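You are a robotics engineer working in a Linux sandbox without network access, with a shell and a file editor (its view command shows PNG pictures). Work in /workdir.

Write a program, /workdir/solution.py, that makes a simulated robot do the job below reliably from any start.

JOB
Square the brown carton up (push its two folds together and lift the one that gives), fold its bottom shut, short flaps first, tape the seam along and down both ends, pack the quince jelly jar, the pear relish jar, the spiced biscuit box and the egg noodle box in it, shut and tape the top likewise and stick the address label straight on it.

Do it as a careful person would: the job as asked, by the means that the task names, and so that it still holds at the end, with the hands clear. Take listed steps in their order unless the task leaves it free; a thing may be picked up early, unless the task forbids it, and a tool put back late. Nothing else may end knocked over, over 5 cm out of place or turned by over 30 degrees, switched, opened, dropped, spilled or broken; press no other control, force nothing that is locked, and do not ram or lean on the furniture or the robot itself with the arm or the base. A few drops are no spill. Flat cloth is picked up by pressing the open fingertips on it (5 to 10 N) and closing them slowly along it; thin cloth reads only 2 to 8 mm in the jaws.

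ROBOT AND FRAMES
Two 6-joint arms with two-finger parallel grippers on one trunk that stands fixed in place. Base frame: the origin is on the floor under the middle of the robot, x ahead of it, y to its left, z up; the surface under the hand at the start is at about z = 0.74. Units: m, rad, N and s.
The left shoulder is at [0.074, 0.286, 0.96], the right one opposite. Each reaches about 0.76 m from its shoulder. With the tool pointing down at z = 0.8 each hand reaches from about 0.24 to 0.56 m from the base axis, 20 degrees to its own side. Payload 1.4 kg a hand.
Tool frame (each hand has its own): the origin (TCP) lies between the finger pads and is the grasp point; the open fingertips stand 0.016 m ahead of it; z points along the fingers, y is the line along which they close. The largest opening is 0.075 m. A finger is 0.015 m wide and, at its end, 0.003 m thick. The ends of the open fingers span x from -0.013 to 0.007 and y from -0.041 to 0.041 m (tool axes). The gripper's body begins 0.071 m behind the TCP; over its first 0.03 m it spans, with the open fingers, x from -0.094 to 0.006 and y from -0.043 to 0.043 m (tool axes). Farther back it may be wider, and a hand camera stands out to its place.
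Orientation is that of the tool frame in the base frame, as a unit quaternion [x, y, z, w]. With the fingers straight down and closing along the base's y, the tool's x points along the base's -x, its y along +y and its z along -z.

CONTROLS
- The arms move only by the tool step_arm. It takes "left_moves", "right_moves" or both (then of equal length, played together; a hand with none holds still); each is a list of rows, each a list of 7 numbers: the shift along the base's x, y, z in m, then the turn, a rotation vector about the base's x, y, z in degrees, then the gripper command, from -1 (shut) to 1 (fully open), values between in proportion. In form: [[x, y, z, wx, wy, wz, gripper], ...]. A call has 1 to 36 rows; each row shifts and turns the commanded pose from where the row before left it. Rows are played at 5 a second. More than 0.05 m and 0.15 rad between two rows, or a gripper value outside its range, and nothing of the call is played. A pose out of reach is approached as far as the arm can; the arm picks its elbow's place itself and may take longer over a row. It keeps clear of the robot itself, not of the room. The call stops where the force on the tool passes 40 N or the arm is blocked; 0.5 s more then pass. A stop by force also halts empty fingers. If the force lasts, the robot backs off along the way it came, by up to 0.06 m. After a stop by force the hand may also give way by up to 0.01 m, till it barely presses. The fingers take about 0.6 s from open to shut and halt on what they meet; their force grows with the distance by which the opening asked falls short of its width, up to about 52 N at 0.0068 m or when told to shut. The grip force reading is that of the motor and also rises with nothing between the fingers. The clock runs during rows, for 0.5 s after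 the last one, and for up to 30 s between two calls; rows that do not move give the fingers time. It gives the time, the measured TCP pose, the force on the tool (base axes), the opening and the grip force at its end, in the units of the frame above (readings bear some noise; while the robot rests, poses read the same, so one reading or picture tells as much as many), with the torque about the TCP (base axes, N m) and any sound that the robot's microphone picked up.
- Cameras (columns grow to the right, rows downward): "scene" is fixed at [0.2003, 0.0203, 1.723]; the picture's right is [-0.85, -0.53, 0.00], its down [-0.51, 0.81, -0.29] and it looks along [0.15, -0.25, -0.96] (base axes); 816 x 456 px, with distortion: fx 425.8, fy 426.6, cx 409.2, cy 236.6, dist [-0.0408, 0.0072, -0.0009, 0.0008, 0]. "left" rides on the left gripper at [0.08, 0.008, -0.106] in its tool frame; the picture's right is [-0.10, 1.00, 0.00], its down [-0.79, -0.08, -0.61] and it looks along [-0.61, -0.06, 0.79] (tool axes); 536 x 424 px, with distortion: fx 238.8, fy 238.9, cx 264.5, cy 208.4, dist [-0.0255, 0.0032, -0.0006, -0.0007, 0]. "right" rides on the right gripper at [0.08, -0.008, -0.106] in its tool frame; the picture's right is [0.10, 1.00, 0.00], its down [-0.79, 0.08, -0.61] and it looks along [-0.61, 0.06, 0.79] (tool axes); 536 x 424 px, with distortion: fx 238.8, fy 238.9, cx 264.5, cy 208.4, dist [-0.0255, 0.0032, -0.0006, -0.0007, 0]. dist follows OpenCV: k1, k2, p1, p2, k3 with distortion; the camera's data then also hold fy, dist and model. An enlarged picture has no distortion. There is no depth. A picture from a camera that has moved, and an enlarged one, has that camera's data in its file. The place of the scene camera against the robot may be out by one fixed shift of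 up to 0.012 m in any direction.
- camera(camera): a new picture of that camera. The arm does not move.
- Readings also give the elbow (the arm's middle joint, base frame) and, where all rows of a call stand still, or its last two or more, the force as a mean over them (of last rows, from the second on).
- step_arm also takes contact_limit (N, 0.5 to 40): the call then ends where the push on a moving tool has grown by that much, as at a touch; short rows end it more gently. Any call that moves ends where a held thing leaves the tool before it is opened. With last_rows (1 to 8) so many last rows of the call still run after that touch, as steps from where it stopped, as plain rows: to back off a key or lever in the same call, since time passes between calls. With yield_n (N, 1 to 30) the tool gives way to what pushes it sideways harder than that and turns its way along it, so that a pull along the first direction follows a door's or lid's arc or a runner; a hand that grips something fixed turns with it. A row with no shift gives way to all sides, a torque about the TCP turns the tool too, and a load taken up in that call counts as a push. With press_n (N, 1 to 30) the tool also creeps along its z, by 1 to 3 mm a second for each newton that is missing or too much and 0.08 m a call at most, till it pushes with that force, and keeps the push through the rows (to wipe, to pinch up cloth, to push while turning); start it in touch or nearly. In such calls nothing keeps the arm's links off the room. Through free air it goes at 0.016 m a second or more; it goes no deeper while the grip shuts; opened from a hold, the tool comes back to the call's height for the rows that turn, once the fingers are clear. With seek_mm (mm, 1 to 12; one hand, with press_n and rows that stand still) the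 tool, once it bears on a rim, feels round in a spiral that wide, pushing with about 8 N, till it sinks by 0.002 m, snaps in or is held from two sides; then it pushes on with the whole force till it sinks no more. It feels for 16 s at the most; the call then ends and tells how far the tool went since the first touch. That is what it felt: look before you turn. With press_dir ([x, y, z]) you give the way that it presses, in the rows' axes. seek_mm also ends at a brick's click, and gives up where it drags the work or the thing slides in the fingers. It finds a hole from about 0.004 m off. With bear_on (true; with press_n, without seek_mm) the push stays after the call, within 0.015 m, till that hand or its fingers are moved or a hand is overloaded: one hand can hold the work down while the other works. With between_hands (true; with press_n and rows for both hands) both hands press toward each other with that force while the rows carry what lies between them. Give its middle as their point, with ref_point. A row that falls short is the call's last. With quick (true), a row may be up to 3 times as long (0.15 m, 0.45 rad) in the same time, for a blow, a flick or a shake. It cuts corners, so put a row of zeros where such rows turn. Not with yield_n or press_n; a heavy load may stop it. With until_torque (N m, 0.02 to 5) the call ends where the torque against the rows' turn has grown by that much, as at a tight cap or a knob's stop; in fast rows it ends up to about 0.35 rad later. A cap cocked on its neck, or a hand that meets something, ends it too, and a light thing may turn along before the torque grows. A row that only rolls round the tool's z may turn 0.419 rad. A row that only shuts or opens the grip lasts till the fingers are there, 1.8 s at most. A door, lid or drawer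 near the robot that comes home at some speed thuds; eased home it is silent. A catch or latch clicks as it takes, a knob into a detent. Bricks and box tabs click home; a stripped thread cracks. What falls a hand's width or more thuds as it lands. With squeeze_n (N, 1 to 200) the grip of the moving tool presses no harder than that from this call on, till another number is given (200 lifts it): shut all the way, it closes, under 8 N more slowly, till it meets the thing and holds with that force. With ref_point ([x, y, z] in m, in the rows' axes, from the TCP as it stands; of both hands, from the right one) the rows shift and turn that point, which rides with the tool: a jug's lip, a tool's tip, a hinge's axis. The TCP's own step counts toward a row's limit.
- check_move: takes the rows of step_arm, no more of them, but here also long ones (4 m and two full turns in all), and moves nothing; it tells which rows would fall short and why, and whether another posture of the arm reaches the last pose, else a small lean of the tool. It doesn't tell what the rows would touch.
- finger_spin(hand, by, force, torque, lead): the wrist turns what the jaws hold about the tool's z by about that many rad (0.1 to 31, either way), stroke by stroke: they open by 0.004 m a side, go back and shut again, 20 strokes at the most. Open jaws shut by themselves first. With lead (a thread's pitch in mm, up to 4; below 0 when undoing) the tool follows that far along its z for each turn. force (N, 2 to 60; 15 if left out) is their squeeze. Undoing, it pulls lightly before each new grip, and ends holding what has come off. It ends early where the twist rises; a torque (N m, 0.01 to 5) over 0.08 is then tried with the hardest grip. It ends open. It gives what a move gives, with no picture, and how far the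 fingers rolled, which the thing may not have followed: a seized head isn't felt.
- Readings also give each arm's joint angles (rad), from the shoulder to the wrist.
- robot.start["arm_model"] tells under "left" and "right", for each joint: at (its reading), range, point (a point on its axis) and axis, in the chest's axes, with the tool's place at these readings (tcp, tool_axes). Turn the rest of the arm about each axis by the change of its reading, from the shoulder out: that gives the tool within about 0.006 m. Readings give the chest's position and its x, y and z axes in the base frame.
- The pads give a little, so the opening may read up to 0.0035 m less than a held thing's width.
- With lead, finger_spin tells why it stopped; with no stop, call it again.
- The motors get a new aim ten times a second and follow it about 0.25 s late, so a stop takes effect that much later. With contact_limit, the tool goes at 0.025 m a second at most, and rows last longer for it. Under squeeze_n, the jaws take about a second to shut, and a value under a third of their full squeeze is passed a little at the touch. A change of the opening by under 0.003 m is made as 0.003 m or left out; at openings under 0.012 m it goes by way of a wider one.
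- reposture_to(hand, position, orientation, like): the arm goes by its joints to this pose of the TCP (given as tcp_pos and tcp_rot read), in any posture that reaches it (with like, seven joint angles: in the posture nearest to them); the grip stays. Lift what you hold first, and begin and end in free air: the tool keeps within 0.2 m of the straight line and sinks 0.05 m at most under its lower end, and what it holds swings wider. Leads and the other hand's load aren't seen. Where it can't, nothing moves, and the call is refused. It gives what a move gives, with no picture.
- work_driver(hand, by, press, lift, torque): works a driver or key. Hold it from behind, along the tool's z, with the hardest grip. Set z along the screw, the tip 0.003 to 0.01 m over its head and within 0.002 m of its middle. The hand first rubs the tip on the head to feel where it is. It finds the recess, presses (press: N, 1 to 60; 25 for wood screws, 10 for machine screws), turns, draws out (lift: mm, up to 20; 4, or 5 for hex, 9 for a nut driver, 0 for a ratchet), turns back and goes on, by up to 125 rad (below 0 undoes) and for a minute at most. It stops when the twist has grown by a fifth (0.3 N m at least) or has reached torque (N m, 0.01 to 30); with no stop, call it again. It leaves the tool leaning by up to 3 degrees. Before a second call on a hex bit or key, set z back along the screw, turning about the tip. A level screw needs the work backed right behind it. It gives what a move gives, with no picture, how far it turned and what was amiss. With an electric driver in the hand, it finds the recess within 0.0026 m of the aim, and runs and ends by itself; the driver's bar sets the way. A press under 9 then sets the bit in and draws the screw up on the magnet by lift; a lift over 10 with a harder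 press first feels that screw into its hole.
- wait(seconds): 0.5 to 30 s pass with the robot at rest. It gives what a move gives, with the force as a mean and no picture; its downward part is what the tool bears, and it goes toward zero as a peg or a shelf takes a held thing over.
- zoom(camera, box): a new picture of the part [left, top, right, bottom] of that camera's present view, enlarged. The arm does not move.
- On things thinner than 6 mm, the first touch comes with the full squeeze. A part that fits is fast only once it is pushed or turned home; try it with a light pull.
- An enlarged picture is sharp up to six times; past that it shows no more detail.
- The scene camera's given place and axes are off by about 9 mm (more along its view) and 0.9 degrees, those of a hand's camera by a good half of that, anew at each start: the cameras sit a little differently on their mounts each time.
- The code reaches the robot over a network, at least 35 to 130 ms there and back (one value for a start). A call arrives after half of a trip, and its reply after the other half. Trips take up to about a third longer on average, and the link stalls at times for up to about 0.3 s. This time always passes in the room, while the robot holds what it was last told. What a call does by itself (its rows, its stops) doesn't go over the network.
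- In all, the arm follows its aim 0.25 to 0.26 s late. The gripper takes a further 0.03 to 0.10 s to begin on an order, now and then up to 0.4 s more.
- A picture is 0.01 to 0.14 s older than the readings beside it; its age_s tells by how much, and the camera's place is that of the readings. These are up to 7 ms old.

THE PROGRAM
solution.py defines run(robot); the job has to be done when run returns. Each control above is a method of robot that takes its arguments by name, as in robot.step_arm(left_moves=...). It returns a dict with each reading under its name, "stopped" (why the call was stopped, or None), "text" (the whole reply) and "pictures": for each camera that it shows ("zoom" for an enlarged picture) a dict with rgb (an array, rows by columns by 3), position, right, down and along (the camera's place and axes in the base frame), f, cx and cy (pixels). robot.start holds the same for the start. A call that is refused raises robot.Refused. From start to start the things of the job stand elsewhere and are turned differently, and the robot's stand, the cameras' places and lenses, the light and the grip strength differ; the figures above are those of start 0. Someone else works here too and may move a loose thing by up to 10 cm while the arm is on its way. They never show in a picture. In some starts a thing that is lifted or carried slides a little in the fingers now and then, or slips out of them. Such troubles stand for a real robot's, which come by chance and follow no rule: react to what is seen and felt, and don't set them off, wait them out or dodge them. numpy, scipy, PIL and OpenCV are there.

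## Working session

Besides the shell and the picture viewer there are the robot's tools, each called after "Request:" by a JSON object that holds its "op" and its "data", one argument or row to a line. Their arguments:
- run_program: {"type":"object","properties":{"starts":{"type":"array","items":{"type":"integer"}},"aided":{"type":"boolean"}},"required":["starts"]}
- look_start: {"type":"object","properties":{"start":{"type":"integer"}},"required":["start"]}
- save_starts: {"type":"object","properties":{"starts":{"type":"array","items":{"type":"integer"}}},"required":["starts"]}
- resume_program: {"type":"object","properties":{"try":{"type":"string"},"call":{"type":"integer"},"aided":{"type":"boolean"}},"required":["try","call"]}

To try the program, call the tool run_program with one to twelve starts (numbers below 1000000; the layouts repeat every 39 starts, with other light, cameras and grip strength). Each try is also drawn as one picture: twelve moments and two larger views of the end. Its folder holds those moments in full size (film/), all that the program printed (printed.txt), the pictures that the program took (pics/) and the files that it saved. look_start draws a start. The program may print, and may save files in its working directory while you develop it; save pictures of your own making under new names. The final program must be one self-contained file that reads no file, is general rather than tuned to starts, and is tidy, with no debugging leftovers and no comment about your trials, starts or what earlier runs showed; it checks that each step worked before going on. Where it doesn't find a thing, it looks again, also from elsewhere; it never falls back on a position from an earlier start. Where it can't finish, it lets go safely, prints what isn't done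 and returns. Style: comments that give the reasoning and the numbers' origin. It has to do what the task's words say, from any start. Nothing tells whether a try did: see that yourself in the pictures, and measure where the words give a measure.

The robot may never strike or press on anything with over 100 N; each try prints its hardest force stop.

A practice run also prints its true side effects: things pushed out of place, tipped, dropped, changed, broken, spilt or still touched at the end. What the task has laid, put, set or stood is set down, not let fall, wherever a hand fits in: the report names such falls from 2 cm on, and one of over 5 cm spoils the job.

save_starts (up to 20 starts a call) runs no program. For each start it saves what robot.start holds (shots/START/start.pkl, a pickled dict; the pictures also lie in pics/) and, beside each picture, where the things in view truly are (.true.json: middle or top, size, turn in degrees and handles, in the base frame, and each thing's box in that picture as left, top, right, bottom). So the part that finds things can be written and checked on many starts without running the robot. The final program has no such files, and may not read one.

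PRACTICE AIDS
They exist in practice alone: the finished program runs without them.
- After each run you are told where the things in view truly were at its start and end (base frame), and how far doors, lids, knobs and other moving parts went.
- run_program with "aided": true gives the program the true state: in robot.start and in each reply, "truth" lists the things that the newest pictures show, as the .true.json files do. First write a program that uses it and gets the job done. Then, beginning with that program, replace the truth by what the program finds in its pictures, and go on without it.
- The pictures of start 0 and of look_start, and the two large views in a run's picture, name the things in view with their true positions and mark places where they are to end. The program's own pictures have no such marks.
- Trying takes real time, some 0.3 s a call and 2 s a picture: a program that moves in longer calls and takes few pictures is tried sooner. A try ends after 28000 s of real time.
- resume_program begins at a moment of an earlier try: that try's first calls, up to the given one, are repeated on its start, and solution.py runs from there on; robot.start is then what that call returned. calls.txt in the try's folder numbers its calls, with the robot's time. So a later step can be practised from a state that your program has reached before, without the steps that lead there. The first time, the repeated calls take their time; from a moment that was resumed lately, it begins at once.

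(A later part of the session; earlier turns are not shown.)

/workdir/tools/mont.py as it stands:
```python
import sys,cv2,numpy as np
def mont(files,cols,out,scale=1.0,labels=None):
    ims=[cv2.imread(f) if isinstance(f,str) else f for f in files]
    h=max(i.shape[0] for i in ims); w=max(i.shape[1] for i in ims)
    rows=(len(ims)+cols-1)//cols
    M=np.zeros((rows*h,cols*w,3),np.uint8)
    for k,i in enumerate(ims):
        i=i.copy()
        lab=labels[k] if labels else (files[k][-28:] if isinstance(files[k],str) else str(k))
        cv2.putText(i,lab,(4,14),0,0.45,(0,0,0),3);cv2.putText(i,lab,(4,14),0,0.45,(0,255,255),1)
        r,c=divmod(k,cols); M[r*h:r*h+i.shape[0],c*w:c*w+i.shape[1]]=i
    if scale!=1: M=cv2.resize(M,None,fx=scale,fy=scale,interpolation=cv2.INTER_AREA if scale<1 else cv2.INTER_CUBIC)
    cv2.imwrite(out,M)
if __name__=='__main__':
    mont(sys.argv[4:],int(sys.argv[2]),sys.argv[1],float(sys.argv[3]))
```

```bash
cd /workdir; cat exp/car0.py exp/flap1.py exp/gun0.py; echo ------; cat exp/e22.py; echo -----; cat exp/e10.py; cat mk.sh
```

```text
def tbox(name,grow=0):
    t=PX.T[name]; return Box(Pose(t['centre'],rot(Z,t['yaw'])),np.array(t['size'])+grow)
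ITEMS=['quince jelly jar','pear relish jar','spiced biscuit box','egg noodle box','label feeder']
def room(gun=True):
    return [tbox(n) for n in ITEMS+['leaflet']+['blue tape gun']*gun if n in PX.T]
def tfresh(rig):
    rig.look(); return PX.T
def tphi():
    for n,f in (('right wall',1),('left wall',1),('back wall',-1)):
        if n in PX.now: return PX.now[n]['now'] if f>0 else 180-PX.now[n]['now']
def tcar():
    c=PX.T['brown carton']; return Pose(c['centre'],rot(Z,c['yaw']))
def tK():
    """front wall frame of the lying carton"""
    f=PX.T['front bottom flap']; e=-unit(f['axis']); a=cross(Z,e)
    return Pose(np.array(f['pivot'])+0.0505*a,np.column_stack([e,a,Z]))
def lean(az,tilt,roll=0):
    """tool pointing along azimuth az, tilt from straight down; roll 0 = camera under/behind, +90 = camera to the right"""
    h=rot(Z,az)@X; z=h*sin(tilt)-Z*cos(tilt)
    return axes(z,x=-h*cos(tilt)-Z*sin(tilt))@rot(Z,-roll)
def at_point(p,Rm,at): return Pose(np.asarray(p,float)-Rm@at,Rm)
def lowest(Rm,w=0):
    c=np.array([[x,s*(w/2+0.003),0.016] for x in(-0.008,0.006) for s in(1,-1)]); z=(c@Rm.T)[:,2]
    return c[z<z.min()+0.0005].mean(0)
def other(rig,arm): return rig.left if arm is rig.right else rig.right
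def best_of(rig,arm,cands,boxes,width=None,want=0.012,mate=True,say=9):
    """cands: (key, poses). returns key, poses with best joint room / clearance"""
    o=other(rig,arm); ob=np.vstack(arm_balls(o,o.goal)) if mate else None; best=None
    for key,poses in cands:
        qs=[inverse(arm.side,p) for p in poses]; r=min(arm.room(q) for q in qs)
        if r<0: continue
        c=min(clearance(arm,q,boxes,ob,width) for q in qs); s=min(r/0.15,1)+min(c/want,1)*2+0.05*r+c
        if os.environ.get('ALL'): print('   cand',key[:say],round(r,2),round(c,3),np.degrees(min(qs,key=arm.room)).round())
        if best is None or s>best[0]: best=s,key,poses,r,c
    if best is None: raise Trouble('no candidate')
    print('best',best[1][:say],'room %.2f clear %.3f'%best[3:]); return best[1],best[2]
def foremost(Rm,d,w=0):
    c=np.array([[x,s*(w/2+0.003),0.016] for x in(-0.008,0.006) for s in(1,-1)]); z=(c@Rm.T)@d
    return c[z>z.max()-0.0005].mean(0)
HL,HW,HH,TH,FL=0.095,0.0675,0.0505,0.0035,0.0685
def stand_up(rig,B,boxes,end,depth):
    """B: lying box frame (x right, y forward); end: level frame on the table; depth: rim height when standing."""
    L=rig.left; hinge=vec(0,-HH,HW+TH/2); diag=math.hypot(depth,2*HW)
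    H0=Pose(B@hinge,B.R); H1=Pose(end@vec(0,HW+TH/2,depth),end.R@rot(X,-90)); top=Pose(end@vec(0,0.01,diag+0.012),H1.R)
    down=[Pose(end@vec(0,0.01+(HW+TH/2-0.01)*s,diag+0.012-(diag+0.014-depth)*s**1.5),H1.R) for s in np.linspace(0,1,7)[1:]]
    cands=[]; back=Pose(-0.045*Y); grip=vec(0,-FL+0.014,0)
    for dl in (10,20):
      bent=H0@Pose(R=rot(X,-dl)); first=Pose(H0@grip,bent.R)@Pose(-grip)
      up=[bent.toward(top,s)+0.02*math.sin(math.pi*s)*Z for s in np.linspace(0,1,13)]
      for gam in (50,57,65):
            z=vec(sin(gam),cos(gam),0); g=Pose(grip-0.01*X,axes(z,x=cross(Z,z)))
            cands.append(((dl,gam,g,first,up),[f@g for f in [first]+up[::3]+down[-1:]]+[first@back@g,H1@back@g]))
    (_,_,g,first,up),_=best_of(rig,L,cands,boxes+[TABLE_TOP,CHEST],0.04,mate=False,say=2)
    car=Box(B,(0.21,0.24,0.143))
    travel(rig,L,first@back@g,boxes+[car],grip=0.045); rig.settle(L); rig.move(L,first@g,step=0.012); rig.settle(L); show(L)
    rig.move(L,first.toward(up[0],0.7)@g,grip=0.008,rows=6); rig.move(L,up[0]@g,grip=0,rows=3,squeeze_n=15); show(L,'pinched'); rig.look(); tr()
    rig.move(L,*[f@g for f in up[1:]],step=0.02); rig.look(); tr('hang'); show(L)
    rig.move(L,*[f@g for f in down],step=0.008); rig.settle(L); rig.look(); tr('down'); show(L)
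    rig.move(L,L.target,force=-4*Z,rows=3); rig.look(); tr('pressed'); show(L)
    return g
def flap_frame(S,name,angle):
    """origin on the hinge, x along it, y out of the outer face, z along the flap"""
    across=rot(Z,-getattr(S,'skew',0))@Y; short=name in('left','right')
    p={'left':-X*(HL+TH/2),'right':X*(HL+TH/2),'near':-across*(HW+TH/2),'far':across*(HW+TH/2)}[name]
    out={'left':cross(Z,across),'right':cross(across,Z),'near':-Y,'far':Y}[name]
    return S@Pose(p-0.004*short*Z,axes(Z*cos(angle)-out*sin(angle),y=out*cos(angle)+Z*sin(angle)))
def flap_box(S,n,a): return Box(flap_frame(S,n,a)@Pose(FL/2*Z),(2*(HW if n in('left','right') else HL),TH,FL))
def carton_boxes(S,**ang):
    h=S.p[2]-TABLE; return [Box(S-(h/2+0.004)*Z,(2*(HL+TH),2*(HW+TH),h))]+[flap_box(S,n,a) for n,a in ang.items()]
def on_flap(S,name,angle,Rm,side,r=0.055,off=0,at=None):
    F=flap_frame(S,name,angle); k=S.R[:,1 if name in('left','right') else 0]; p=F@vec(0,TH/2+off,r)
    return at_point(p+F.R[:,0]*(side-(p-S.p)@k)/(F.R[:,0]@k),Rm,foremost(Rm,-F.R[:,1]) if at is None else at)
def fpush(S,name,angle,f): return -f*flap_frame(S,name,angle).R[:,1]
def tstand(rim,S0=None):
    k='bottom' if rim>0.12 else 'top'; P={}; es=[]
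    for n,x in PX.now.items():
        if n.endswith(k+' flap'):
            P[n.split()[0]]=np.array(x['pivot'])
            if n.split()[0] in('front','back'): e=unit(x['axis']); es.append(-e*np.sign(e[1]))
    if DRY or not es: S=S0+0; S.skew=getattr(S0,'skew',12); return S
    e=unit(np.mean(es,0)*(1,1,0)); w=cross(Z,e)
    if 'front' in P and 'back' in P:
        p=(P['front']+P['back'])/2; d=P['back']-P['front']; d*=np.sign(d@w); skew=math.degrees(math.atan2(d@e,d@w))
    else:
        skew=90-tphi(); n=[n for n in P if n in('front','back')][0]; across=rot(Z,-skew)@w
        p=P[n]+across*(HW+TH/2)*np.sign((S0.p-P[n])@w)
    S=Pose(p,np.column_stack([e,w,Z])); S.skew=skew; print('rim',p,'yaw %.1f skew %.1f'%(heading(e),skew)); return S
def sweep(rig,arm,S,name,P,a0,a1,f,step=8):
    A=np.linspace(a0,a1,2+int(abs(a1-a0)/step))[1:]
    return rig.play({arm:[arm.solve(P(a)) for a in A]},{arm:[(TIP,fpush(S,name,a,f)) for a in A]})
def plan_push(rig,arm,S,name,angles,boxes,sides,r=0.056,mate=True,hand=0):
    """orientation and side for pushing a flap through the angles"""
    o=other(rig,arm); ob=np.vstack(arm_balls(o,o.goal)) if mate else None; best=[]; mid=on_flap(S,name,45,np.eye(3),0).p
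    az0=heading(mid-vec(0.06,-0.3*arm.side,0)); H=hand_balls(hand); body=H[H[:,2]<-0.015]; fb=[flap_box(S,name,a) for a in angles]
    inward=-flap_frame(S,name,0).R[:,1]; sq=heading(inward)
    for az in range(-120,121,20):
      for t in (10,20,30,40,50):
        R0=lean(az0+az,t)
        for ro in range(-180,180,15):
          Rm=R0@rot(Z,ro)
          for sd in sides:
            s=9
            for a,f in zip(angles,fb):
                T=on_flap(S,name,a,Rm,sd(a),r); c=min(f.gaps(placed(T,body)).min()*3,*(b.gaps(placed(T,H)).min() for b in boxes))
                s=min(s,c/0.015)
                if s<0.1: break
                q=inverse(arm.side,T); s=min(s,arm.room(q)/0.15)
                if s<0.1: break
                if mate: s=min(s,(ball_gap(arm_balls(arm,q,hand)[0],ob)-0.005)/0.015)
            if s>=0.1: best.append((s,az0+az,t,ro,Rm,sd))
    if not best: raise Trouble('no push')
    s,az,t,ro,Rm,sd=max(best,key=lambda b:b[0]); print('push',arm.name,name,len(best),'score %.2f az %.0f tilt %d roll %d side %.3f'%(s,az,t,ro,sd(90)))
    return lambda a,off=0: on_flap(S,name,a,Rm,sd(a),r,off)
def plan_pinch(rig,arm,S,name,boxes,sides,gams):
    F=flap_frame(S,name,0); e=S.R[:,0]; cands=[]
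    for sd in sides:
        for gam in gams:
            for sg in (1,-1):
                z=-Z*cos(gam)-e*sin(gam); T=Pose(F@((FL-0.014)*Z)+sd*e,axes(z,y=sg*F.R[:,1]))
                if flap_box(S,name,0).gaps(placed(T,PALM)).min()>0.006: cands.append(((sd,gam,sg),[T,T+0.04*Z]))
    return best_of(rig,arm,cands,boxes,0.03)[1]
def pinch_shut(rig,arm,**k):
    rig.move(arm,arm.target,grip=0.008,rows=4); rig.move(arm,arm.target,grip=0,rows=3,squeeze_n=25,**k)
def st(rig,tag,*arms):
    rig.look(); tr(tag+''.join(' %s F=%s err=%s'%(a.name[0],a.felt().round(1),(1000*(a.pose.p-a.target.p)).round()) for a in arms))
def swing(rig,arm,S,name,gr,a0,a1,press=4,step=7):
    A=np.linspace(a0,a1,2+int(abs(a1-a0)/step))[1:]
    return rig.move(arm,*[flap_frame(S,name,a)@gr for a in A],force=-press*Z)
def short_pinch(S,name,t=15):
    F=flap_frame(S,name,0); ac=S.R@rot(Z,-getattr(S,'skew',0))@Y
    return F.inv()@Pose(F@((FL-0.012)*Z)-0.035*ac,axes(-Z*cos(t)+ac*sin(t),x=-ac))
def prefold(rig,S,name,gr):
    R=rig.right; swing(rig,R,S,name,gr,0,56); st(rig,'prefolded',R); swing(rig,R,S,name,gr,56,26,2,10)
    rig.move(R,R.target,grip=0.025,rows=3); rig.move(R,R.target@Pose(-0.04*Z),step=0.015); st(rig,'released',R)
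def press_shorts(rig,S,boxes):
    L,R=rig.arms; e=S.R[:,0]; car=carton_boxes(S,left=25,right=25,near=0,far=0); longs=car[3:]
    Rr=S.R@axes(vec(0,sin(24),-cos(24)),x=-Y); outer=vec(-0.001,np.sign(Rr[:,1]@e)*0.038,0.016)
    def PR(a,off=0): return on_flap(S,'right',a,Rr,0.02,0.057,off,outer)
    def PL(k,a,off=0): return on_flap(S,'left',a,lean(heading(e)+k[0],k[1],k[2]),k[3],k[4],off)
    Rb=np.vstack(arm_balls(R,R.solve(PR(90)),WIDEST)); best=[]
    for k in [(az,t,ro,sd,r) for az in(-10,0,10,20) for t in(40,50,60) for ro in (-30,0,30) for sd in(-0.03,-0.015,0) for r in (0.045,)]:
        qs=[inverse(-1,PL(k,a)) for a in(20,55,92)]; r=min(L.room(q) for q in qs)
        if r>0.1: best.append((min(clearance(L,q,boxes+longs,Rb,0) for q in qs),k))
    c,k=max(best); print('L',k,c,'R-longs',[round(clearance(R,R.solve(PR(a)),longs,width=WIDEST),3) for a in (20,50,90)])
    travel(rig,R,PR(25,0.015),boxes+car,grip=WIDEST); travel(rig,L,PL(k,25,0.015),boxes+car,grip=0); rig.settle(L,R)
    s=np.linspace(0,1,15)[1:]; al=np.interp(s,(0,0.45,0.8,1),(22,58,92,92)); ar=np.interp(s,(0,0.45,0.8,1),(22,58,72,92)); f=lambda a: 2.3*np.clip((a-25)/30,0,1)
    rig.play({L:L.line(PL(k,22),rows=3),R:R.line(PR(22),rows=3)})
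    for part in (slice(0,6),slice(6,11),slice(11,14)):
        rig.play({L:[L.solve(PL(k,a)) for a in al[part]],R:[R.solve(PR(a)) for a in ar[part]]},{L:[(TIP,fpush(S,'left',a,f(a))) for a in al[part]],R:[(outer,fpush(S,'right',a,f(a))) for a in ar[part]]}); st(rig,'push',L,R)
    rig.play({R:[R.goal]*3,L:L.line(L.target+0.02*Z-0.01*e,rows=3)},{R:(TIP,-4.2*Z)}); rig.move(L,L.target+0.03*Z-0.06*e); rig.settle(R); st(rig,'R holds',R)
def fold_long(rig,S,name,boxes,top=75):
    L,R=rig.arms; e=S.R[:,0]; F=flap_frame(S,name,0); cands=[]
    for gam in (50,60,70,80):
        for x in (-0.082,-0.075):
            z=e*sin(gam)-Z*cos(gam); gr=F.inv()@Pose(F@(0.05*Z)+x*e,axes(z,x=-Z))
            cands.append(((gam,x,gr),[flap_frame(S,name,a)@gr for a in (0,40,top)]+[F@gr@Pose(-0.05*Z)]))
    (_,_,gr),_=best_of(rig,L,cands,boxes+carton_boxes(S),0.004,say=2)
    travel(rig,L,F@gr@Pose(-0.045*Z),boxes+carton_boxes(S,**{name:0}),grip=0.03); rig.settle(L); rig.move(L,F@gr,step=0.015); rig.settle(L); pinch_shut(rig,L); st(rig,'pinched',L)
    swing(rig,L,S,name,gr,0,35,3); st(rig,'35',L); swing(rig,L,S,name,gr,35,top,3); st(rig,'top',L); return gr
def release_long(rig,S,name,gr,top=75):
    L=rig.left; swing(rig,L,S,name,gr,top,45,1,10); rig.move(L,L.target,grip=0.025,rows=3); rig.move(L,L.target@Pose(-0.05*Z),step=0.015); st(rig,'released',L)
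def hold_longs(rig,S,boxes,x=-0.03,tilt=55):
    L=rig.left; e=S.R[:,0]; Rm=lean(heading(e),tilt); at=vec(0.006,0,0.016)
    def P(h): return at_point(S.p+x*e+h*Z,Rm,at)
    travel(rig,L,P(0.075),boxes+carton_boxes(S,near=45,far=45),grip=0.062); rig.settle(L)
    rig.move(L,P(0.04),step=0.012); rig.move(L,P(0.002),grip=0.024,force=-8*Z,step=0.006); st(rig,'L holds',L)
ROLLER=vec(0.143,-0.052,0)
GUNW=5.7
def gwork(d,th):
    u=-d*cos(th)-Z*sin(th); v=-d*sin(th)+Z*cos(th)
    return np.column_stack([u,v,cross(u,v)])
def ggrasp(al,sg,u0=-0.06,w0=0): return Pose((u0,-0.0175,w0),axes(vec(sin(al),0,-cos(al)),x=sg*vec(cos(al),0,sin(al))))
def gunpose():
    g=PX.T['blue tape gun']; return Pose(g['centre'],rot(Z,g['yaw']))
def shut(rig,arm,to,rows):
    rig.play({arm:[arm.goal]*rows},grips={arm:to})
def tgun(arm,tag=''):
    g=PX.now.get('blue tape gun')
    if g: print(tag,'gun centre in tool',arm.pose.inv()@np.array(g['centre']),g['yaw'],g['tilt'])
def gun_grab(rig,G,gr,boxes):
    R=rig.right; T=G@gr
    travel(rig,R,T+0.06*Z,boxes,grip=0.05); rig.settle(R); rig.move(R,T,step=0.015); rig.settle(R); shut(rig,R,0.02,6); shut(rig,R,0,2)
    R.carried=[(gr.inv()@vec(0.005,0,0),-5.4*Z)]
def gun_fetch(rig,boxes):
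    R=rig.right; rig.play({R:[R.goal]},squeeze_n=200); rig.look(); G=gunpose(); gr=ggrasp(0,-1,-0.085,-0.002)
    gun_grab(rig,G,gr,boxes); rig.move(R,G@gr+0.03*Z,step=0.01)
    G2=G.turned(rot(Z,35-heading(G.R[:,0])),G@vec(0.03,0.01,0))-0.04*X+0.015*Y; T=G2@gr
    rig.move(R,T+0.03*Z); rig.move(R,T,step=0.008); R.carried=[]; shut(rig,R,0,2); shut(rig,R,0.05,6); rig.move(R,T+0.06*Z); rig.look()
    print('gun at',tg('blue tape gun'),G2.p); G2=G2 if DRY else gunpose(); gr=ggrasp(0,1,-0.06,-0.002)
    gun_grab(rig,G2,gr,boxes); rig.move(R,G2@gr+0.07*Z,step=0.015); rig.settle(R); rig.look(); tgun(R,'lift'); print(gr.inv().p)
    R.held=placed(gr.inv(),np.vstack([string_of((-0.14,-0.0175,0),(-0.03,-0.0175,0),0.024,5),[[0.03,0.01,0,0.06]],string_of((0.09,-0.03,0),(0.135,-0.04,0),0.034,2)]))
    return gr
------
def run(robot):
    rig,S=begin(robot,'033_start28/ck_shorts.pkl'); L,R=rig.arms
    gr=fold_long(rig,S,'near',room()); rig.move(R,R.target+0.05*Z,step=0.02)
    S2=Pose((0.43,-0.18,S.p[2]),rot(Z,-88)); rig.move(L,flap_frame(S2,'near',75)@gr,step=0.012); rig.settle(L); st(rig,'moved',L); S=tstand(0.17,S2); e=S.R[:,0]
    Rr=S.R@axes(vec(0,sin(24),-cos(24)),x=-Y)
    def PN(a,off=0): return on_flap(S,'near',a,Rr,0.05,0.045,off)
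    rig.move(R,PN(73)+0.03*Z,grip=0); rig.settle(R); rig.move(R,PN(73),step=0.01,force=-2*Z)
    rig.move(L,L.target,grip=0.012,rows=3); rig.move(L,L.target@Pose(-0.05*Z),step=0.012); rig.move(R,PN(90),force=-8*Z,rows=4); st(rig,'R presses',R); S=tstand(0.17,S)
    gr=fold_long(rig,S,'far',room()); release_long(rig,S,'far',gr); S=tstand(0.17,S); ck('far',rig,S)
    hold_longs(rig,S,room(),x=-0.04); rig.move(R,R.target@Pose(-0.09*Z),step=0.02); travel(rig,R,PARKED,room()+carton_boxes(S)); st(rig,'R off',L); S=tstand(0.17,S); ck('closed',rig,S); zoom_at(rig,S.p,0.15,tag='closed')
    gr=gun_fetch(rig,room(False)+carton_boxes(S)); e=S.R[:,0]
    travel(rig,R,Pose(S@vec(0.1085+0.03,0,-0.04),gwork(-e,125))@Pose(-ROLLER)@gr,room(False)+carton_boxes(S)); rig.settle(R); rig.look(); tgun(R,'ready'); ck('ready',rig,(S,gr))
    zoom_at(rig,S@vec(0.1,0,0),0.12,tag='ready')
-----
def run(robot):
    rig,gr=begin(robot,'017_start28/ck_gun.pkl'); L,R=rig.arms
    gr=ggrasp(0,1,-0.048,-0.002); at=gr.inv()@ROLLER
    R.carried=[(gr.inv()@vec(0.005,0,0),-5.2*Z)]
    def P(p,th): return Pose(p,gwork(Y,th))@Pose(-ROLLER)@gr
    def go(p,th,F=None,step=0.01,**kw):
        path=[];T0=R.target@gr.inv(); p0=T0@ROLLER; th0=math.degrees(math.atan2(-T0.R[2,0],-T0.R[1,0]))
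        n=int(max(norm(p-p0)/step,abs(th-th0)/(step*300)))+1
        for k in range(1,n+1): path.append(R.solve(P(p0+(p-p0)*k/n,th0+(th-th0)*k/n)))
        rig.play({R:path},None if F is None else {R:(at,np.array(F,float))},**kw)
        print(f'[{PX.n}] th={th} want={p} roller={R.pose@at} F={R.felt(at).round(1)}')
    a=vec(0.515,-0.29,0.752)
    go(a+0.08*Z,45,step=0.025); rig.settle(R)
    go(a+0.02*Z,45); go(a,45); go(a,45,[0,0,-9]); zoom_at(rig,a,0.1,tag='a')
    go(a+0.03*Y,45,[0,0,-9]); zoom_at(rig,a,0.1,tag='b')
    go(a+0.08*Y,45,[0,0,-9]); go(a+0.12*Y,45,[0,0,-9]); zoom_at(rig,a+0.06*Y,0.12,tag='c')
    ck('laid',rig,gr)
    for th in (80,95,109):
        go(a+0.12*Y,th,[0,0,-9]); zoom_at(rig,a+0.1*Y,0.1,tag=f'th{th}')
    go(a+0.14*Y,109,[0,0,-9])
    go(a+0.16*Y+0.06*Z,105,[0,0,0]); zoom_at(rig,a+0.1*Y,0.14,tag='up')
#!/bin/bash
# mk.sh exp/file.py : library + dev harness + experiment -> solution.py
cd /workdir; cat src/[a-y]_*.py src/z_dev.py "$@" > solution.py; python3 -m py_compile solution.py && echo built
```

View /workdir/runs/034_start28/k303_ready.jpg

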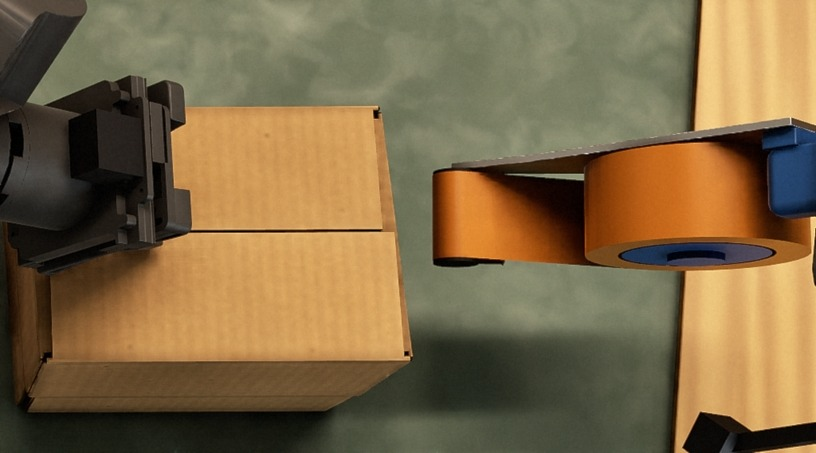

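```bash
cd /workdir; ls runs/034_start28 runs/034_start28/film; ls view pics | head -100; tail -30 runs/034_start28/printed.txt
```

```text
runs/034_start28:
calls.txt
ck_closed.pkl
ck_far.pkl
ck_ready.pkl
film
film.png
k266_closed.jpg
k303_ready.jpg
log.pkl
pics
printed.txt
solution.py

runs/034_start28/film:
00_340s.png
01_384s.png
02_406s.png
03_418s.png
04_424s.png
05_442s.png
06_467s.png
07_475s.png
08_491s.png
09_492s.png
10_535s.png
11_544s.png
pics:

view:
a.jpg
b.jpg
full.pkl
best (70, -0.082) room 0.53 clear 0.007
pinched l F=[0.1 0.  0. ] err=[ 1. -2.  3.] [218] C=[0.3392, -0.2256, 0.859] yaw=-67.25 tilt=90 bbf=1 btf=0 bw=87 fbf=-1 ftf=1 lbf=90 lw=93 rbf=94 rtf=0 rw=93
35 l F=[-0.4  1.6 -2.4] err=[-1. -2.  4.] [220] C=[0.3383, -0.2245, 0.859] yaw=-68.25 tilt=90 bbf=1 btf=0 bw=88 fbf=32 ftf=1 lbf=90 ltf=0 lw=92 rbf=95 rtf=0 rw=92
top l F=[ 0.1 -0.6 -2.7] err=[ 1. -0.  1.] [222] C=[0.3333, -0.2214, 0.859] yaw=-71.25 tilt=90 bbf=-0 btf=0 bw=87 fbf=72 ftf=2 lbf=88 ltf=0 lw=93 rbf=93 rtf=0 rw=93
moved l F=[ 0.4 -1.2  1.7] err=[ 0.  2. -2.] [228] C=[0.3534, -0.1739, 0.859] yaw=-91.25 tilt=90 bbf=-0 bw=87 fbf=74 ftf=1 lbf=88 ltf=0 lw=93 rbf=89 rw=93
rim [ 0.4224 -0.1724  0.91  ] yaw -91.8 skew -3.1
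R presses r F=[-0.7 -0.3 -6.2] err=[-1. -0. -2.] [237] C=[0.3587, -0.161, 0.859] yaw=-91.25 tilt=90 bbf=-0 bw=87 fbf=90 lbf=90 ltf=0 lw=93 rbf=90 rtf=0 rw=93
rim [ 0.4283 -0.159   0.91  ] yaw -91.2 skew -2.9
best (50, -0.082) room 0.39 clear 0.008
pinched l F=[-0.2  0.5 -0.1] err=[ 0. -0. -0.] [249] C=[0.3587, -0.161, 0.859] yaw=-91.25 tilt=90 bbf=1 bw=87 fbf=90 ftf=0 lbf=90 lw=93 rbf=90 rtf=0 rw=93
35 l F=[ 1.4 -0.6 -4. ] err=[-2. -2.  1.] [251] C=[0.3587, -0.161, 0.859] yaw=-91.25 tilt=90 bbf=34 bw=87 fbf=90 ftf=0 lbf=90 ltf=0 lw=93 rbf=90 rtf=0 rw=93
top l F=[ 0.5  0.3 -2.4] err=[-4. -3. -2.] [253] C=[0.3597, -0.161, 0.859] yaw=-91.25 tilt=90 bbf=74 bw=87 fbf=90 ftf=0 lbf=90 ltf=0 lw=93 rbf=90 rtf=0 rw=93
released l F=[-1.1  1.1  0.8] err=[ 1. -2.  0.] [257] C=[0.3597, -0.161, 0.859] yaw=-91.25 tilt=90 bbf=36 btf=2 bw=87 fbf=90 ftf=-0 lbf=90 ltf=0 lw=93 rbf=90 rtf=0 rw=93
rim [ 0.4293 -0.1595  0.91  ] yaw -91.2 skew -2.5
== ck far call 257 t=474.9
L holds l F=[-0.7  0.2 -7.1] err=[ 4.  1. -2.] [262] C=[0.3587, -0.161, 0.859] yaw=-91.25 tilt=90 bbf=90 bw=87 fbf=90 lbf=90 ltf=0 lw=93 rbf=90 rtf=0 rw=93
R off l F=[-0.3  0.1 -7.5] err=[ 2.  0. -2.] [265] C=[0.3557, -0.1609, 0.859] yaw=-91.25 tilt=90 bbf=90 btf=-0 bw=87 fbf=90 lbf=90 ltf=0 lw=93 rbf=90 rw=93
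rim [ 0.4252 -0.1599  0.91  ] yaw -91.8 skew -2.6
== ck closed call 265 t=491.2
gun at {'centre': [0.4285, -0.5796, 0.777], 'yaw': 34.75, 'tilt': 0, 'foot_top_z': [0.748, 0.806], 'handles': [[0.3621, -0.6472, 0.777]]} [ 0.4305 -0.5722  0.777 ]
lift gun centre in tool [ 0.0586 -0.0146 -0.0061] 34.75 1
[ 0.06   -0.0175 -0.002 ]
ready gun centre in tool [ 0.0562 -0.0158  0.0031] 77.75 96
== ck ready call 302 t=543.7
```

View /workdir/start0/pics/000_scene.png

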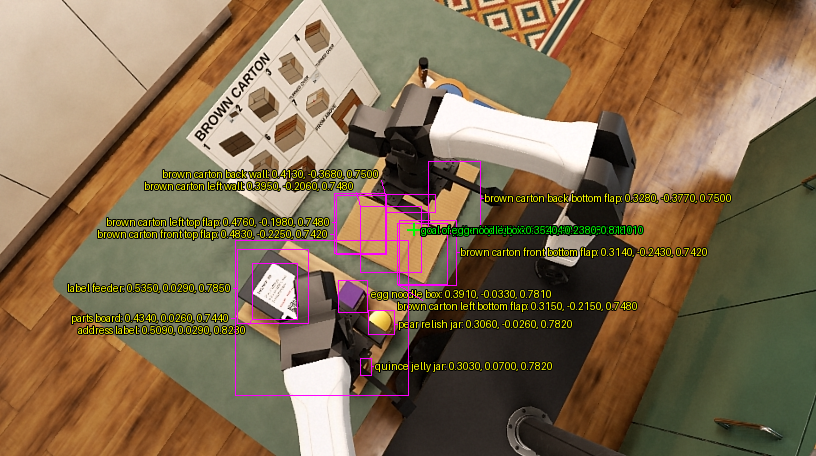

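```bash
cd /workdir; ls runs; for d in runs/003* runs/004* runs/005* runs/018* runs/019* runs/020*; do echo $d; ls $d | tr '\n' ' '; ls $d/pics | grep png | tr '\n' ' '; echo; done
```

```text
003_start3
004_start3
005_start7
006_start7
007_start7
008_start7
009_start7
010_start7
011_start7
012_start2
013_start3
014_start28
015_start28
016_start28
017_start28
018_start28
019_start28
020_start28
021_start28
022_start28
023_start28
024_start28
025_start28
026_start28
027_start28
028_start28
029_start28
030_start28
031_start28
032_start28
033_start28
034_start28
runs/003_start3
calls.txt film film.png pics printed.txt solution.py 000_left.png 000_right.png 000_scene.png 002_scene.png 003_zoom.png 004_zoom.png 005_zoom.png 006_zoom.png 007_zoom.png 008_zoom.png 009_zoom.png 010_zoom.png 011_zoom.png 012_zoom.png 
runs/004_start3
calls.txt film film.png pics printed.txt solution.py 000_left.png 000_right.png 000_scene.png 007_right.png 009_right.png 011_right.png 014_right.png 018_right.png 020_right.png 022_right.png 028_left.png 030_left.png 031_right.png 034_left.png 036_left.png 037_zoom.png 038_zoom.png 039_zoom.png 
runs/005_start7
calls.txt film film.png pics printed.txt solution.py 000_left.png 000_right.png 000_scene.png 002_scene.png 004_left.png 005_right.png 011_left.png 012_right.png 013_scene.png 030_left.png 031_right.png 032_zoom.png 
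runs/018_start28
calls.txt film film.png k104_own.jpg k105_z.jpg k108_l.jpg k109_l.jpg pics printed.txt solution.py 129_right.png 130_zoom.png 134_left.png 135_zoom.png 
runs/019_start28
calls.txt ck_laid.pkl film film.png k110_a.jpg k112_b.jpg k115_c.jpg k117_th80.jpg k119_th95.jpg k121_th105.jpg k123_th114.jpg k126_up.jpg pics printed.txt solution.py 137_zoom.png 139_zoom.png 142_zoom.png 144_zoom.png 147_zoom.png 149_zoom.png 151_zoom.png 154_zoom.png 
runs/020_start28
calls.txt ck_laid.pkl film film.png k110_a.jpg k112_b.jpg k115_c.jpg k117_th80.jpg k119_th95.jpg k121_th109.jpg k124_up.jpg pics printed.txt solution.py 137_zoom.png 139_zoom.png 142_zoom.png 144_zoom.png 147_zoom.png 149_zoom.png 152_zoom.png 
```

```bash
cd /workdir; python3 tools/mont.py view/a.jpg 2 1 runs/003_start3/pics/00[3-6]_zoom.png; python3 tools/mont.py view/b.jpg 2 1 runs/018_start28/k104_own.jpg runs/018_start28/k105_z.jpg runs/018_start28/k108_l.jpg runs/018_start28/k109_l.jpg
```

```text
(no output)
```

View /workdir/view/a.jpg

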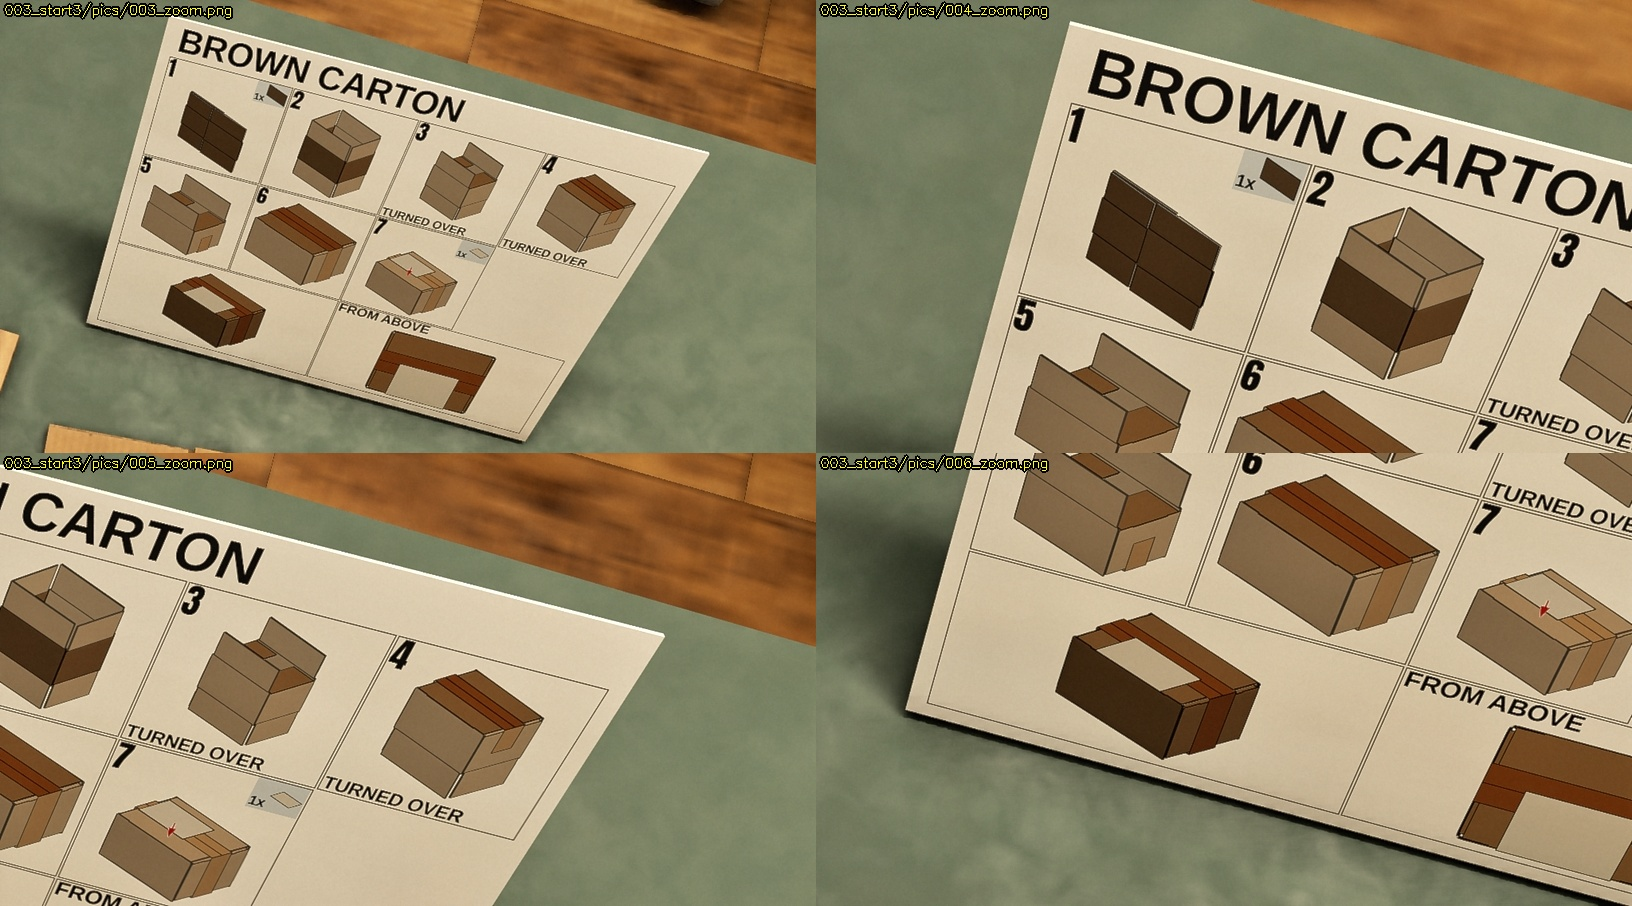

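View /workdir/view/b.jpg

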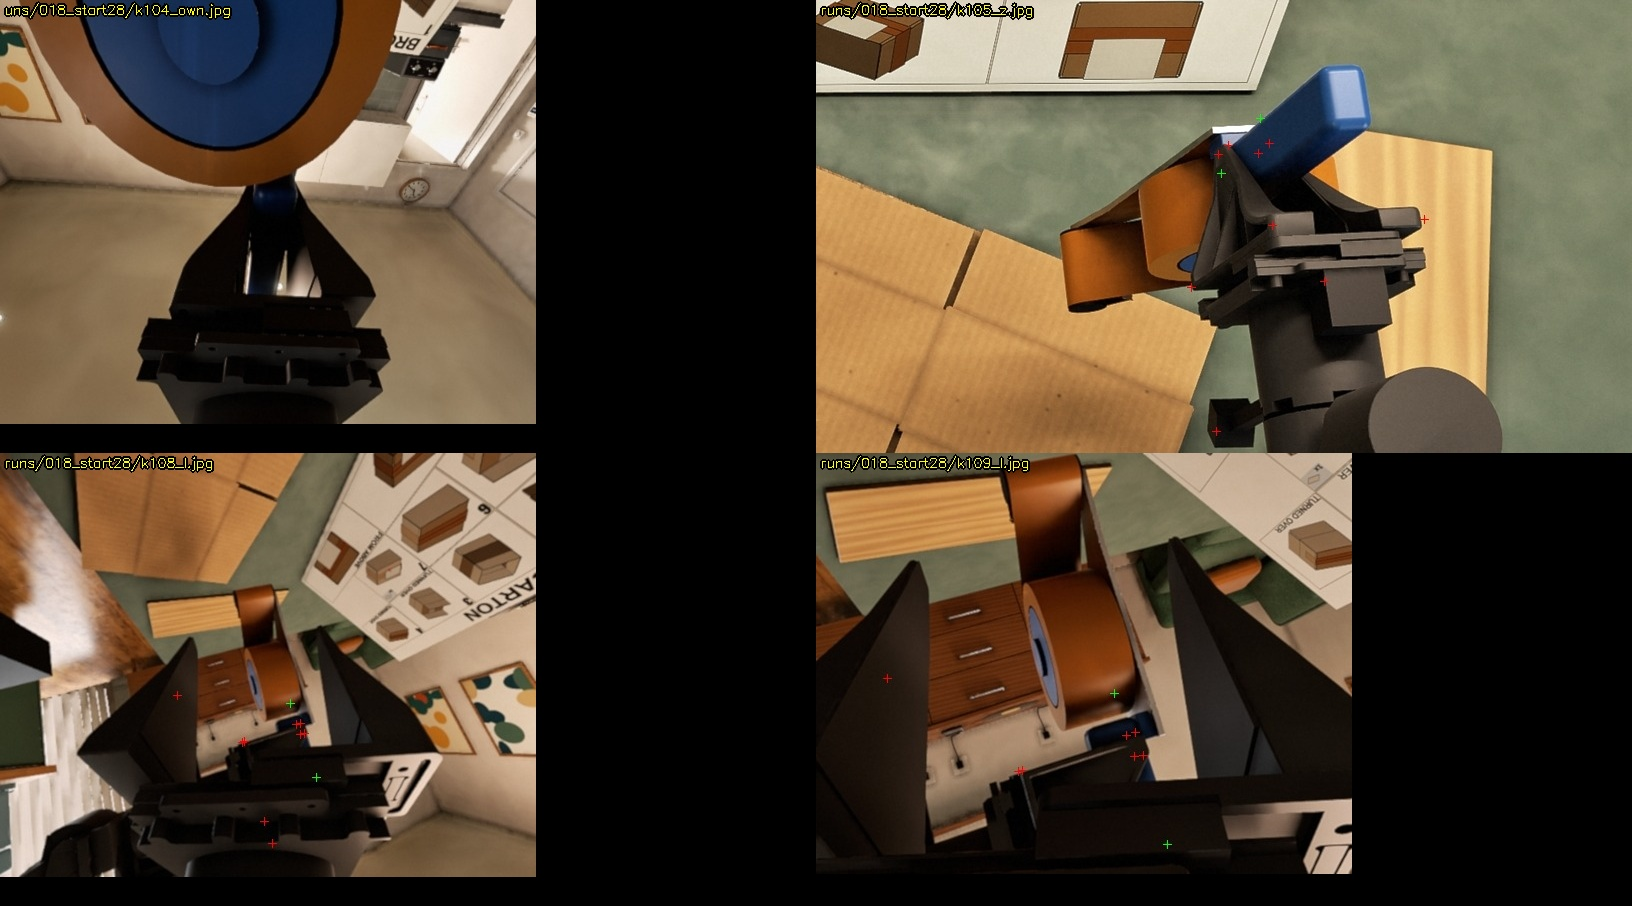

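```bash
cd /workdir; python3 tools/mont.py view/a.jpg 3 1 runs/004_start3/pics/0{07,09,11,14,18,20}_right.png;  python3 - <<'E'
import json
t=json.load(open('shots/28/pics/000_scene.true.json'))
for x in (t if isinstance(t,list) else t.get('things',t)): print(x)
E
```

```text
{'name': 'quince jelly jar', 'centre': [0.365, 0.137, 0.782], 'size': [0.051, 0.051, 0.068], 'yaw': -95.0, 'tilt': 0, 'foot_top_z': [0.748, 0.816], 'box': [338, 269, 370, 303]}
{'name': 'brown carton inside', 'top': [0.434, -0.153, 0.811], 'size': [0.178, 0.123], 'yaw': -115.0}
{'name': 'pear relish jar', 'centre': [0.358, 0.042, 0.782], 'size': [0.051, 0.051, 0.068], 'yaw': -95.0, 'tilt': 0, 'foot_top_z': [0.748, 0.816], 'box': [394, 273, 423, 307]}
{'name': 'spiced biscuit box', 'centre': [0.45, 0.135, 0.776], 'size': [0.075, 0.048, 0.056], 'yaw': -95.0, 'tilt': 0, 'foot_top_z': [0.748, 0.804], 'box': [333, 222, 378, 257]}
{'name': 'egg noodle box', 'centre': [0.442, 0.025, 0.781], 'size': [0.06, 0.044, 0.066], 'yaw': -95.0, 'tilt': 0, 'foot_top_z': [0.748, 0.814], 'box': [399, 225, 435, 260]}
{'name': 'address label', 'centre': [0.566, 0.073, 0.823], 'size': [0.076, 0.114, 0.0], 'yaw': -95.0, 'tilt': 0, 'foot_top_z': [0.822, 0.824], 'box': [366, 139, 413, 202]}
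{'name': 'brown carton back bottom flap', 'centre': [0.342, -0.259, 0.75], 'handles': [[0.305, -0.276, 0.75]], 'moves': 'turns', 'axis': [-0.42, -0.91, 0.0], 'pivot': [0.373, -0.273, 0.75], 'now': 0.0, 'shut_open': [90.0, 0.0], 'box': [520, 262, 626, 337]}
{'name': 'brown carton back wall', 'centre': [0.419, -0.294, 0.75], 'moves': 'turns', 'axis': [-0.91, 0.42, 0.0], 'pivot': [0.379, -0.381, 0.748], 'now': 178.0, 'shut_open': [90.0, 0.0], 'box': [531, 213, 647, 299]}
{'name': 'brown carton front bottom flap', 'centre': [0.398, -0.136, 0.742], 'handles': [[0.387, -0.097, 0.742]], 'moves': 'turns', 'axis': [0.42, 0.91, 0.0], 'pivot': [0.429, -0.15, 0.742], 'now': 0.0, 'shut_open': [90.0, 0.0], 'box': [452, 261, 545, 308]}
{'name': 'brown carton left bottom flap', 'centre': [0.413, -0.113, 0.748], 'handles': [[0.38, -0.121, 0.749]], 'moves': 'turns', 'axis': [-0.42, -0.91, 0.03], 'pivot': [0.444, -0.127, 0.748], 'now': 0.0, 'shut_open': [90.0, 0.0], 'box': [453, 232, 531, 292]}
{'name': 'brown carton left wall', 'centre': [0.486, -0.146, 0.748], 'moves': 'turns', 'axis': [-0.91, 0.42, 0.0], 'pivot': [0.458, -0.208, 0.749], 'now': 2.0, 'shut_open': [90.0, 0.0], 'box': [465, 188, 551, 260]}
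{'name': 'brown carton back top flap', 'centre': [0.496, -0.33, 0.75], 'handles': [[0.52, -0.34, 0.75]], 'moves': 'turns', 'axis': [0.42, 0.91, 0.0], 'pivot': [0.465, -0.315, 0.75], 'now': 0.0, 'shut_open': [90.0, 0.0], 'box': [554, 182, 578, 224]}
{'name': 'brown carton front top flap', 'centre': [0.552, -0.207, 0.742], 'handles': [[0.576, -0.218, 0.742]], 'moves': 'turns', 'axis': [-0.42, -0.91, 0.0], 'pivot': [0.521, -0.193, 0.742], 'now': 0.0, 'shut_open': [90.0, 0.0], 'box': [499, 156, 565, 213]}
{'name': 'brown carton left top flap', 'centre': [0.56, -0.18, 0.748], 'handles': [[0.584, -0.191, 0.748]], 'moves': 'turns', 'axis': [0.42, 0.91, -0.03], 'pivot': [0.529, -0.166, 0.748], 'now': 0.0, 'shut_open': [90.0, 0.0], 'box': [485, 158, 562, 213]}
{'name': 'blue tape gun', 'centre': [0.475, -0.551, 0.777], 'size': [0.307, 0.125, 0.058], 'yaw': -11.0, 'tilt': 0, 'foot_top_z': [0.748, 0.806], 'handles': [[0.38, -0.551, 0.777]], 'box': [698, 144, 774, 295]}
{'name': 'parts board', 'centre': [0.491, 0.079, 0.744], 'size': [0.21, 0.33, 0.008], 'yaw': -95.0, 'tilt': 0, 'foot_top_z': [0.74, 0.748], 'box': [323, 137, 448, 315]}
```

View /workdir/view/a.jpg

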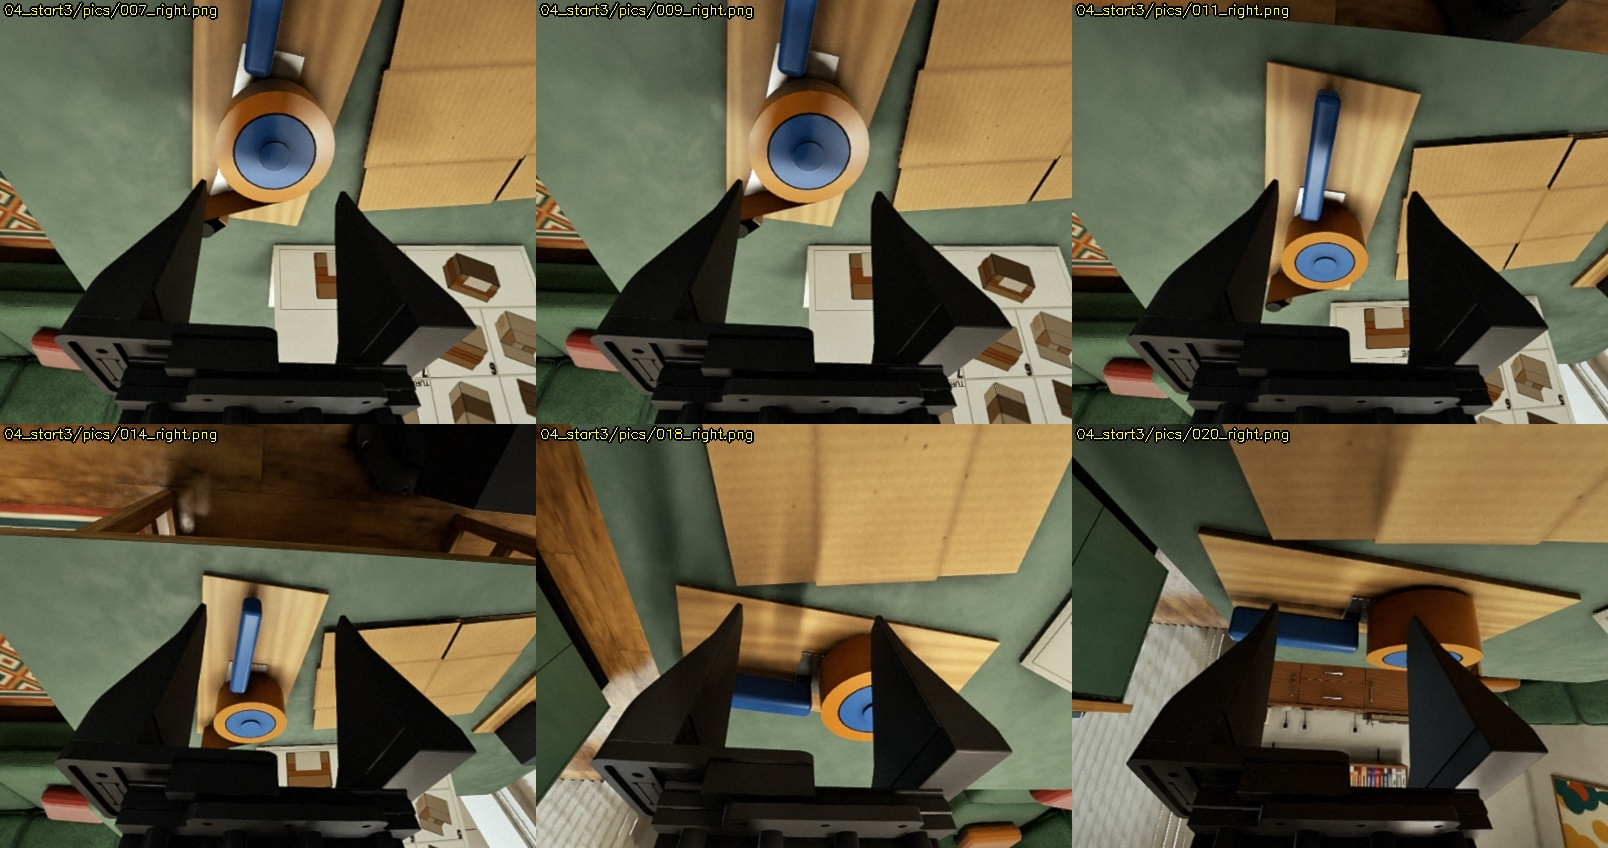

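```bash
cd /workdir; python3 tools/mont.py view/a.jpg 2 1 runs/020_start28/k110_a.jpg runs/020_start28/k117_th80.jpg runs/020_start28/k121_th109.jpg runs/034_start28/film/11_544s.png
```

```text
(no output)
```

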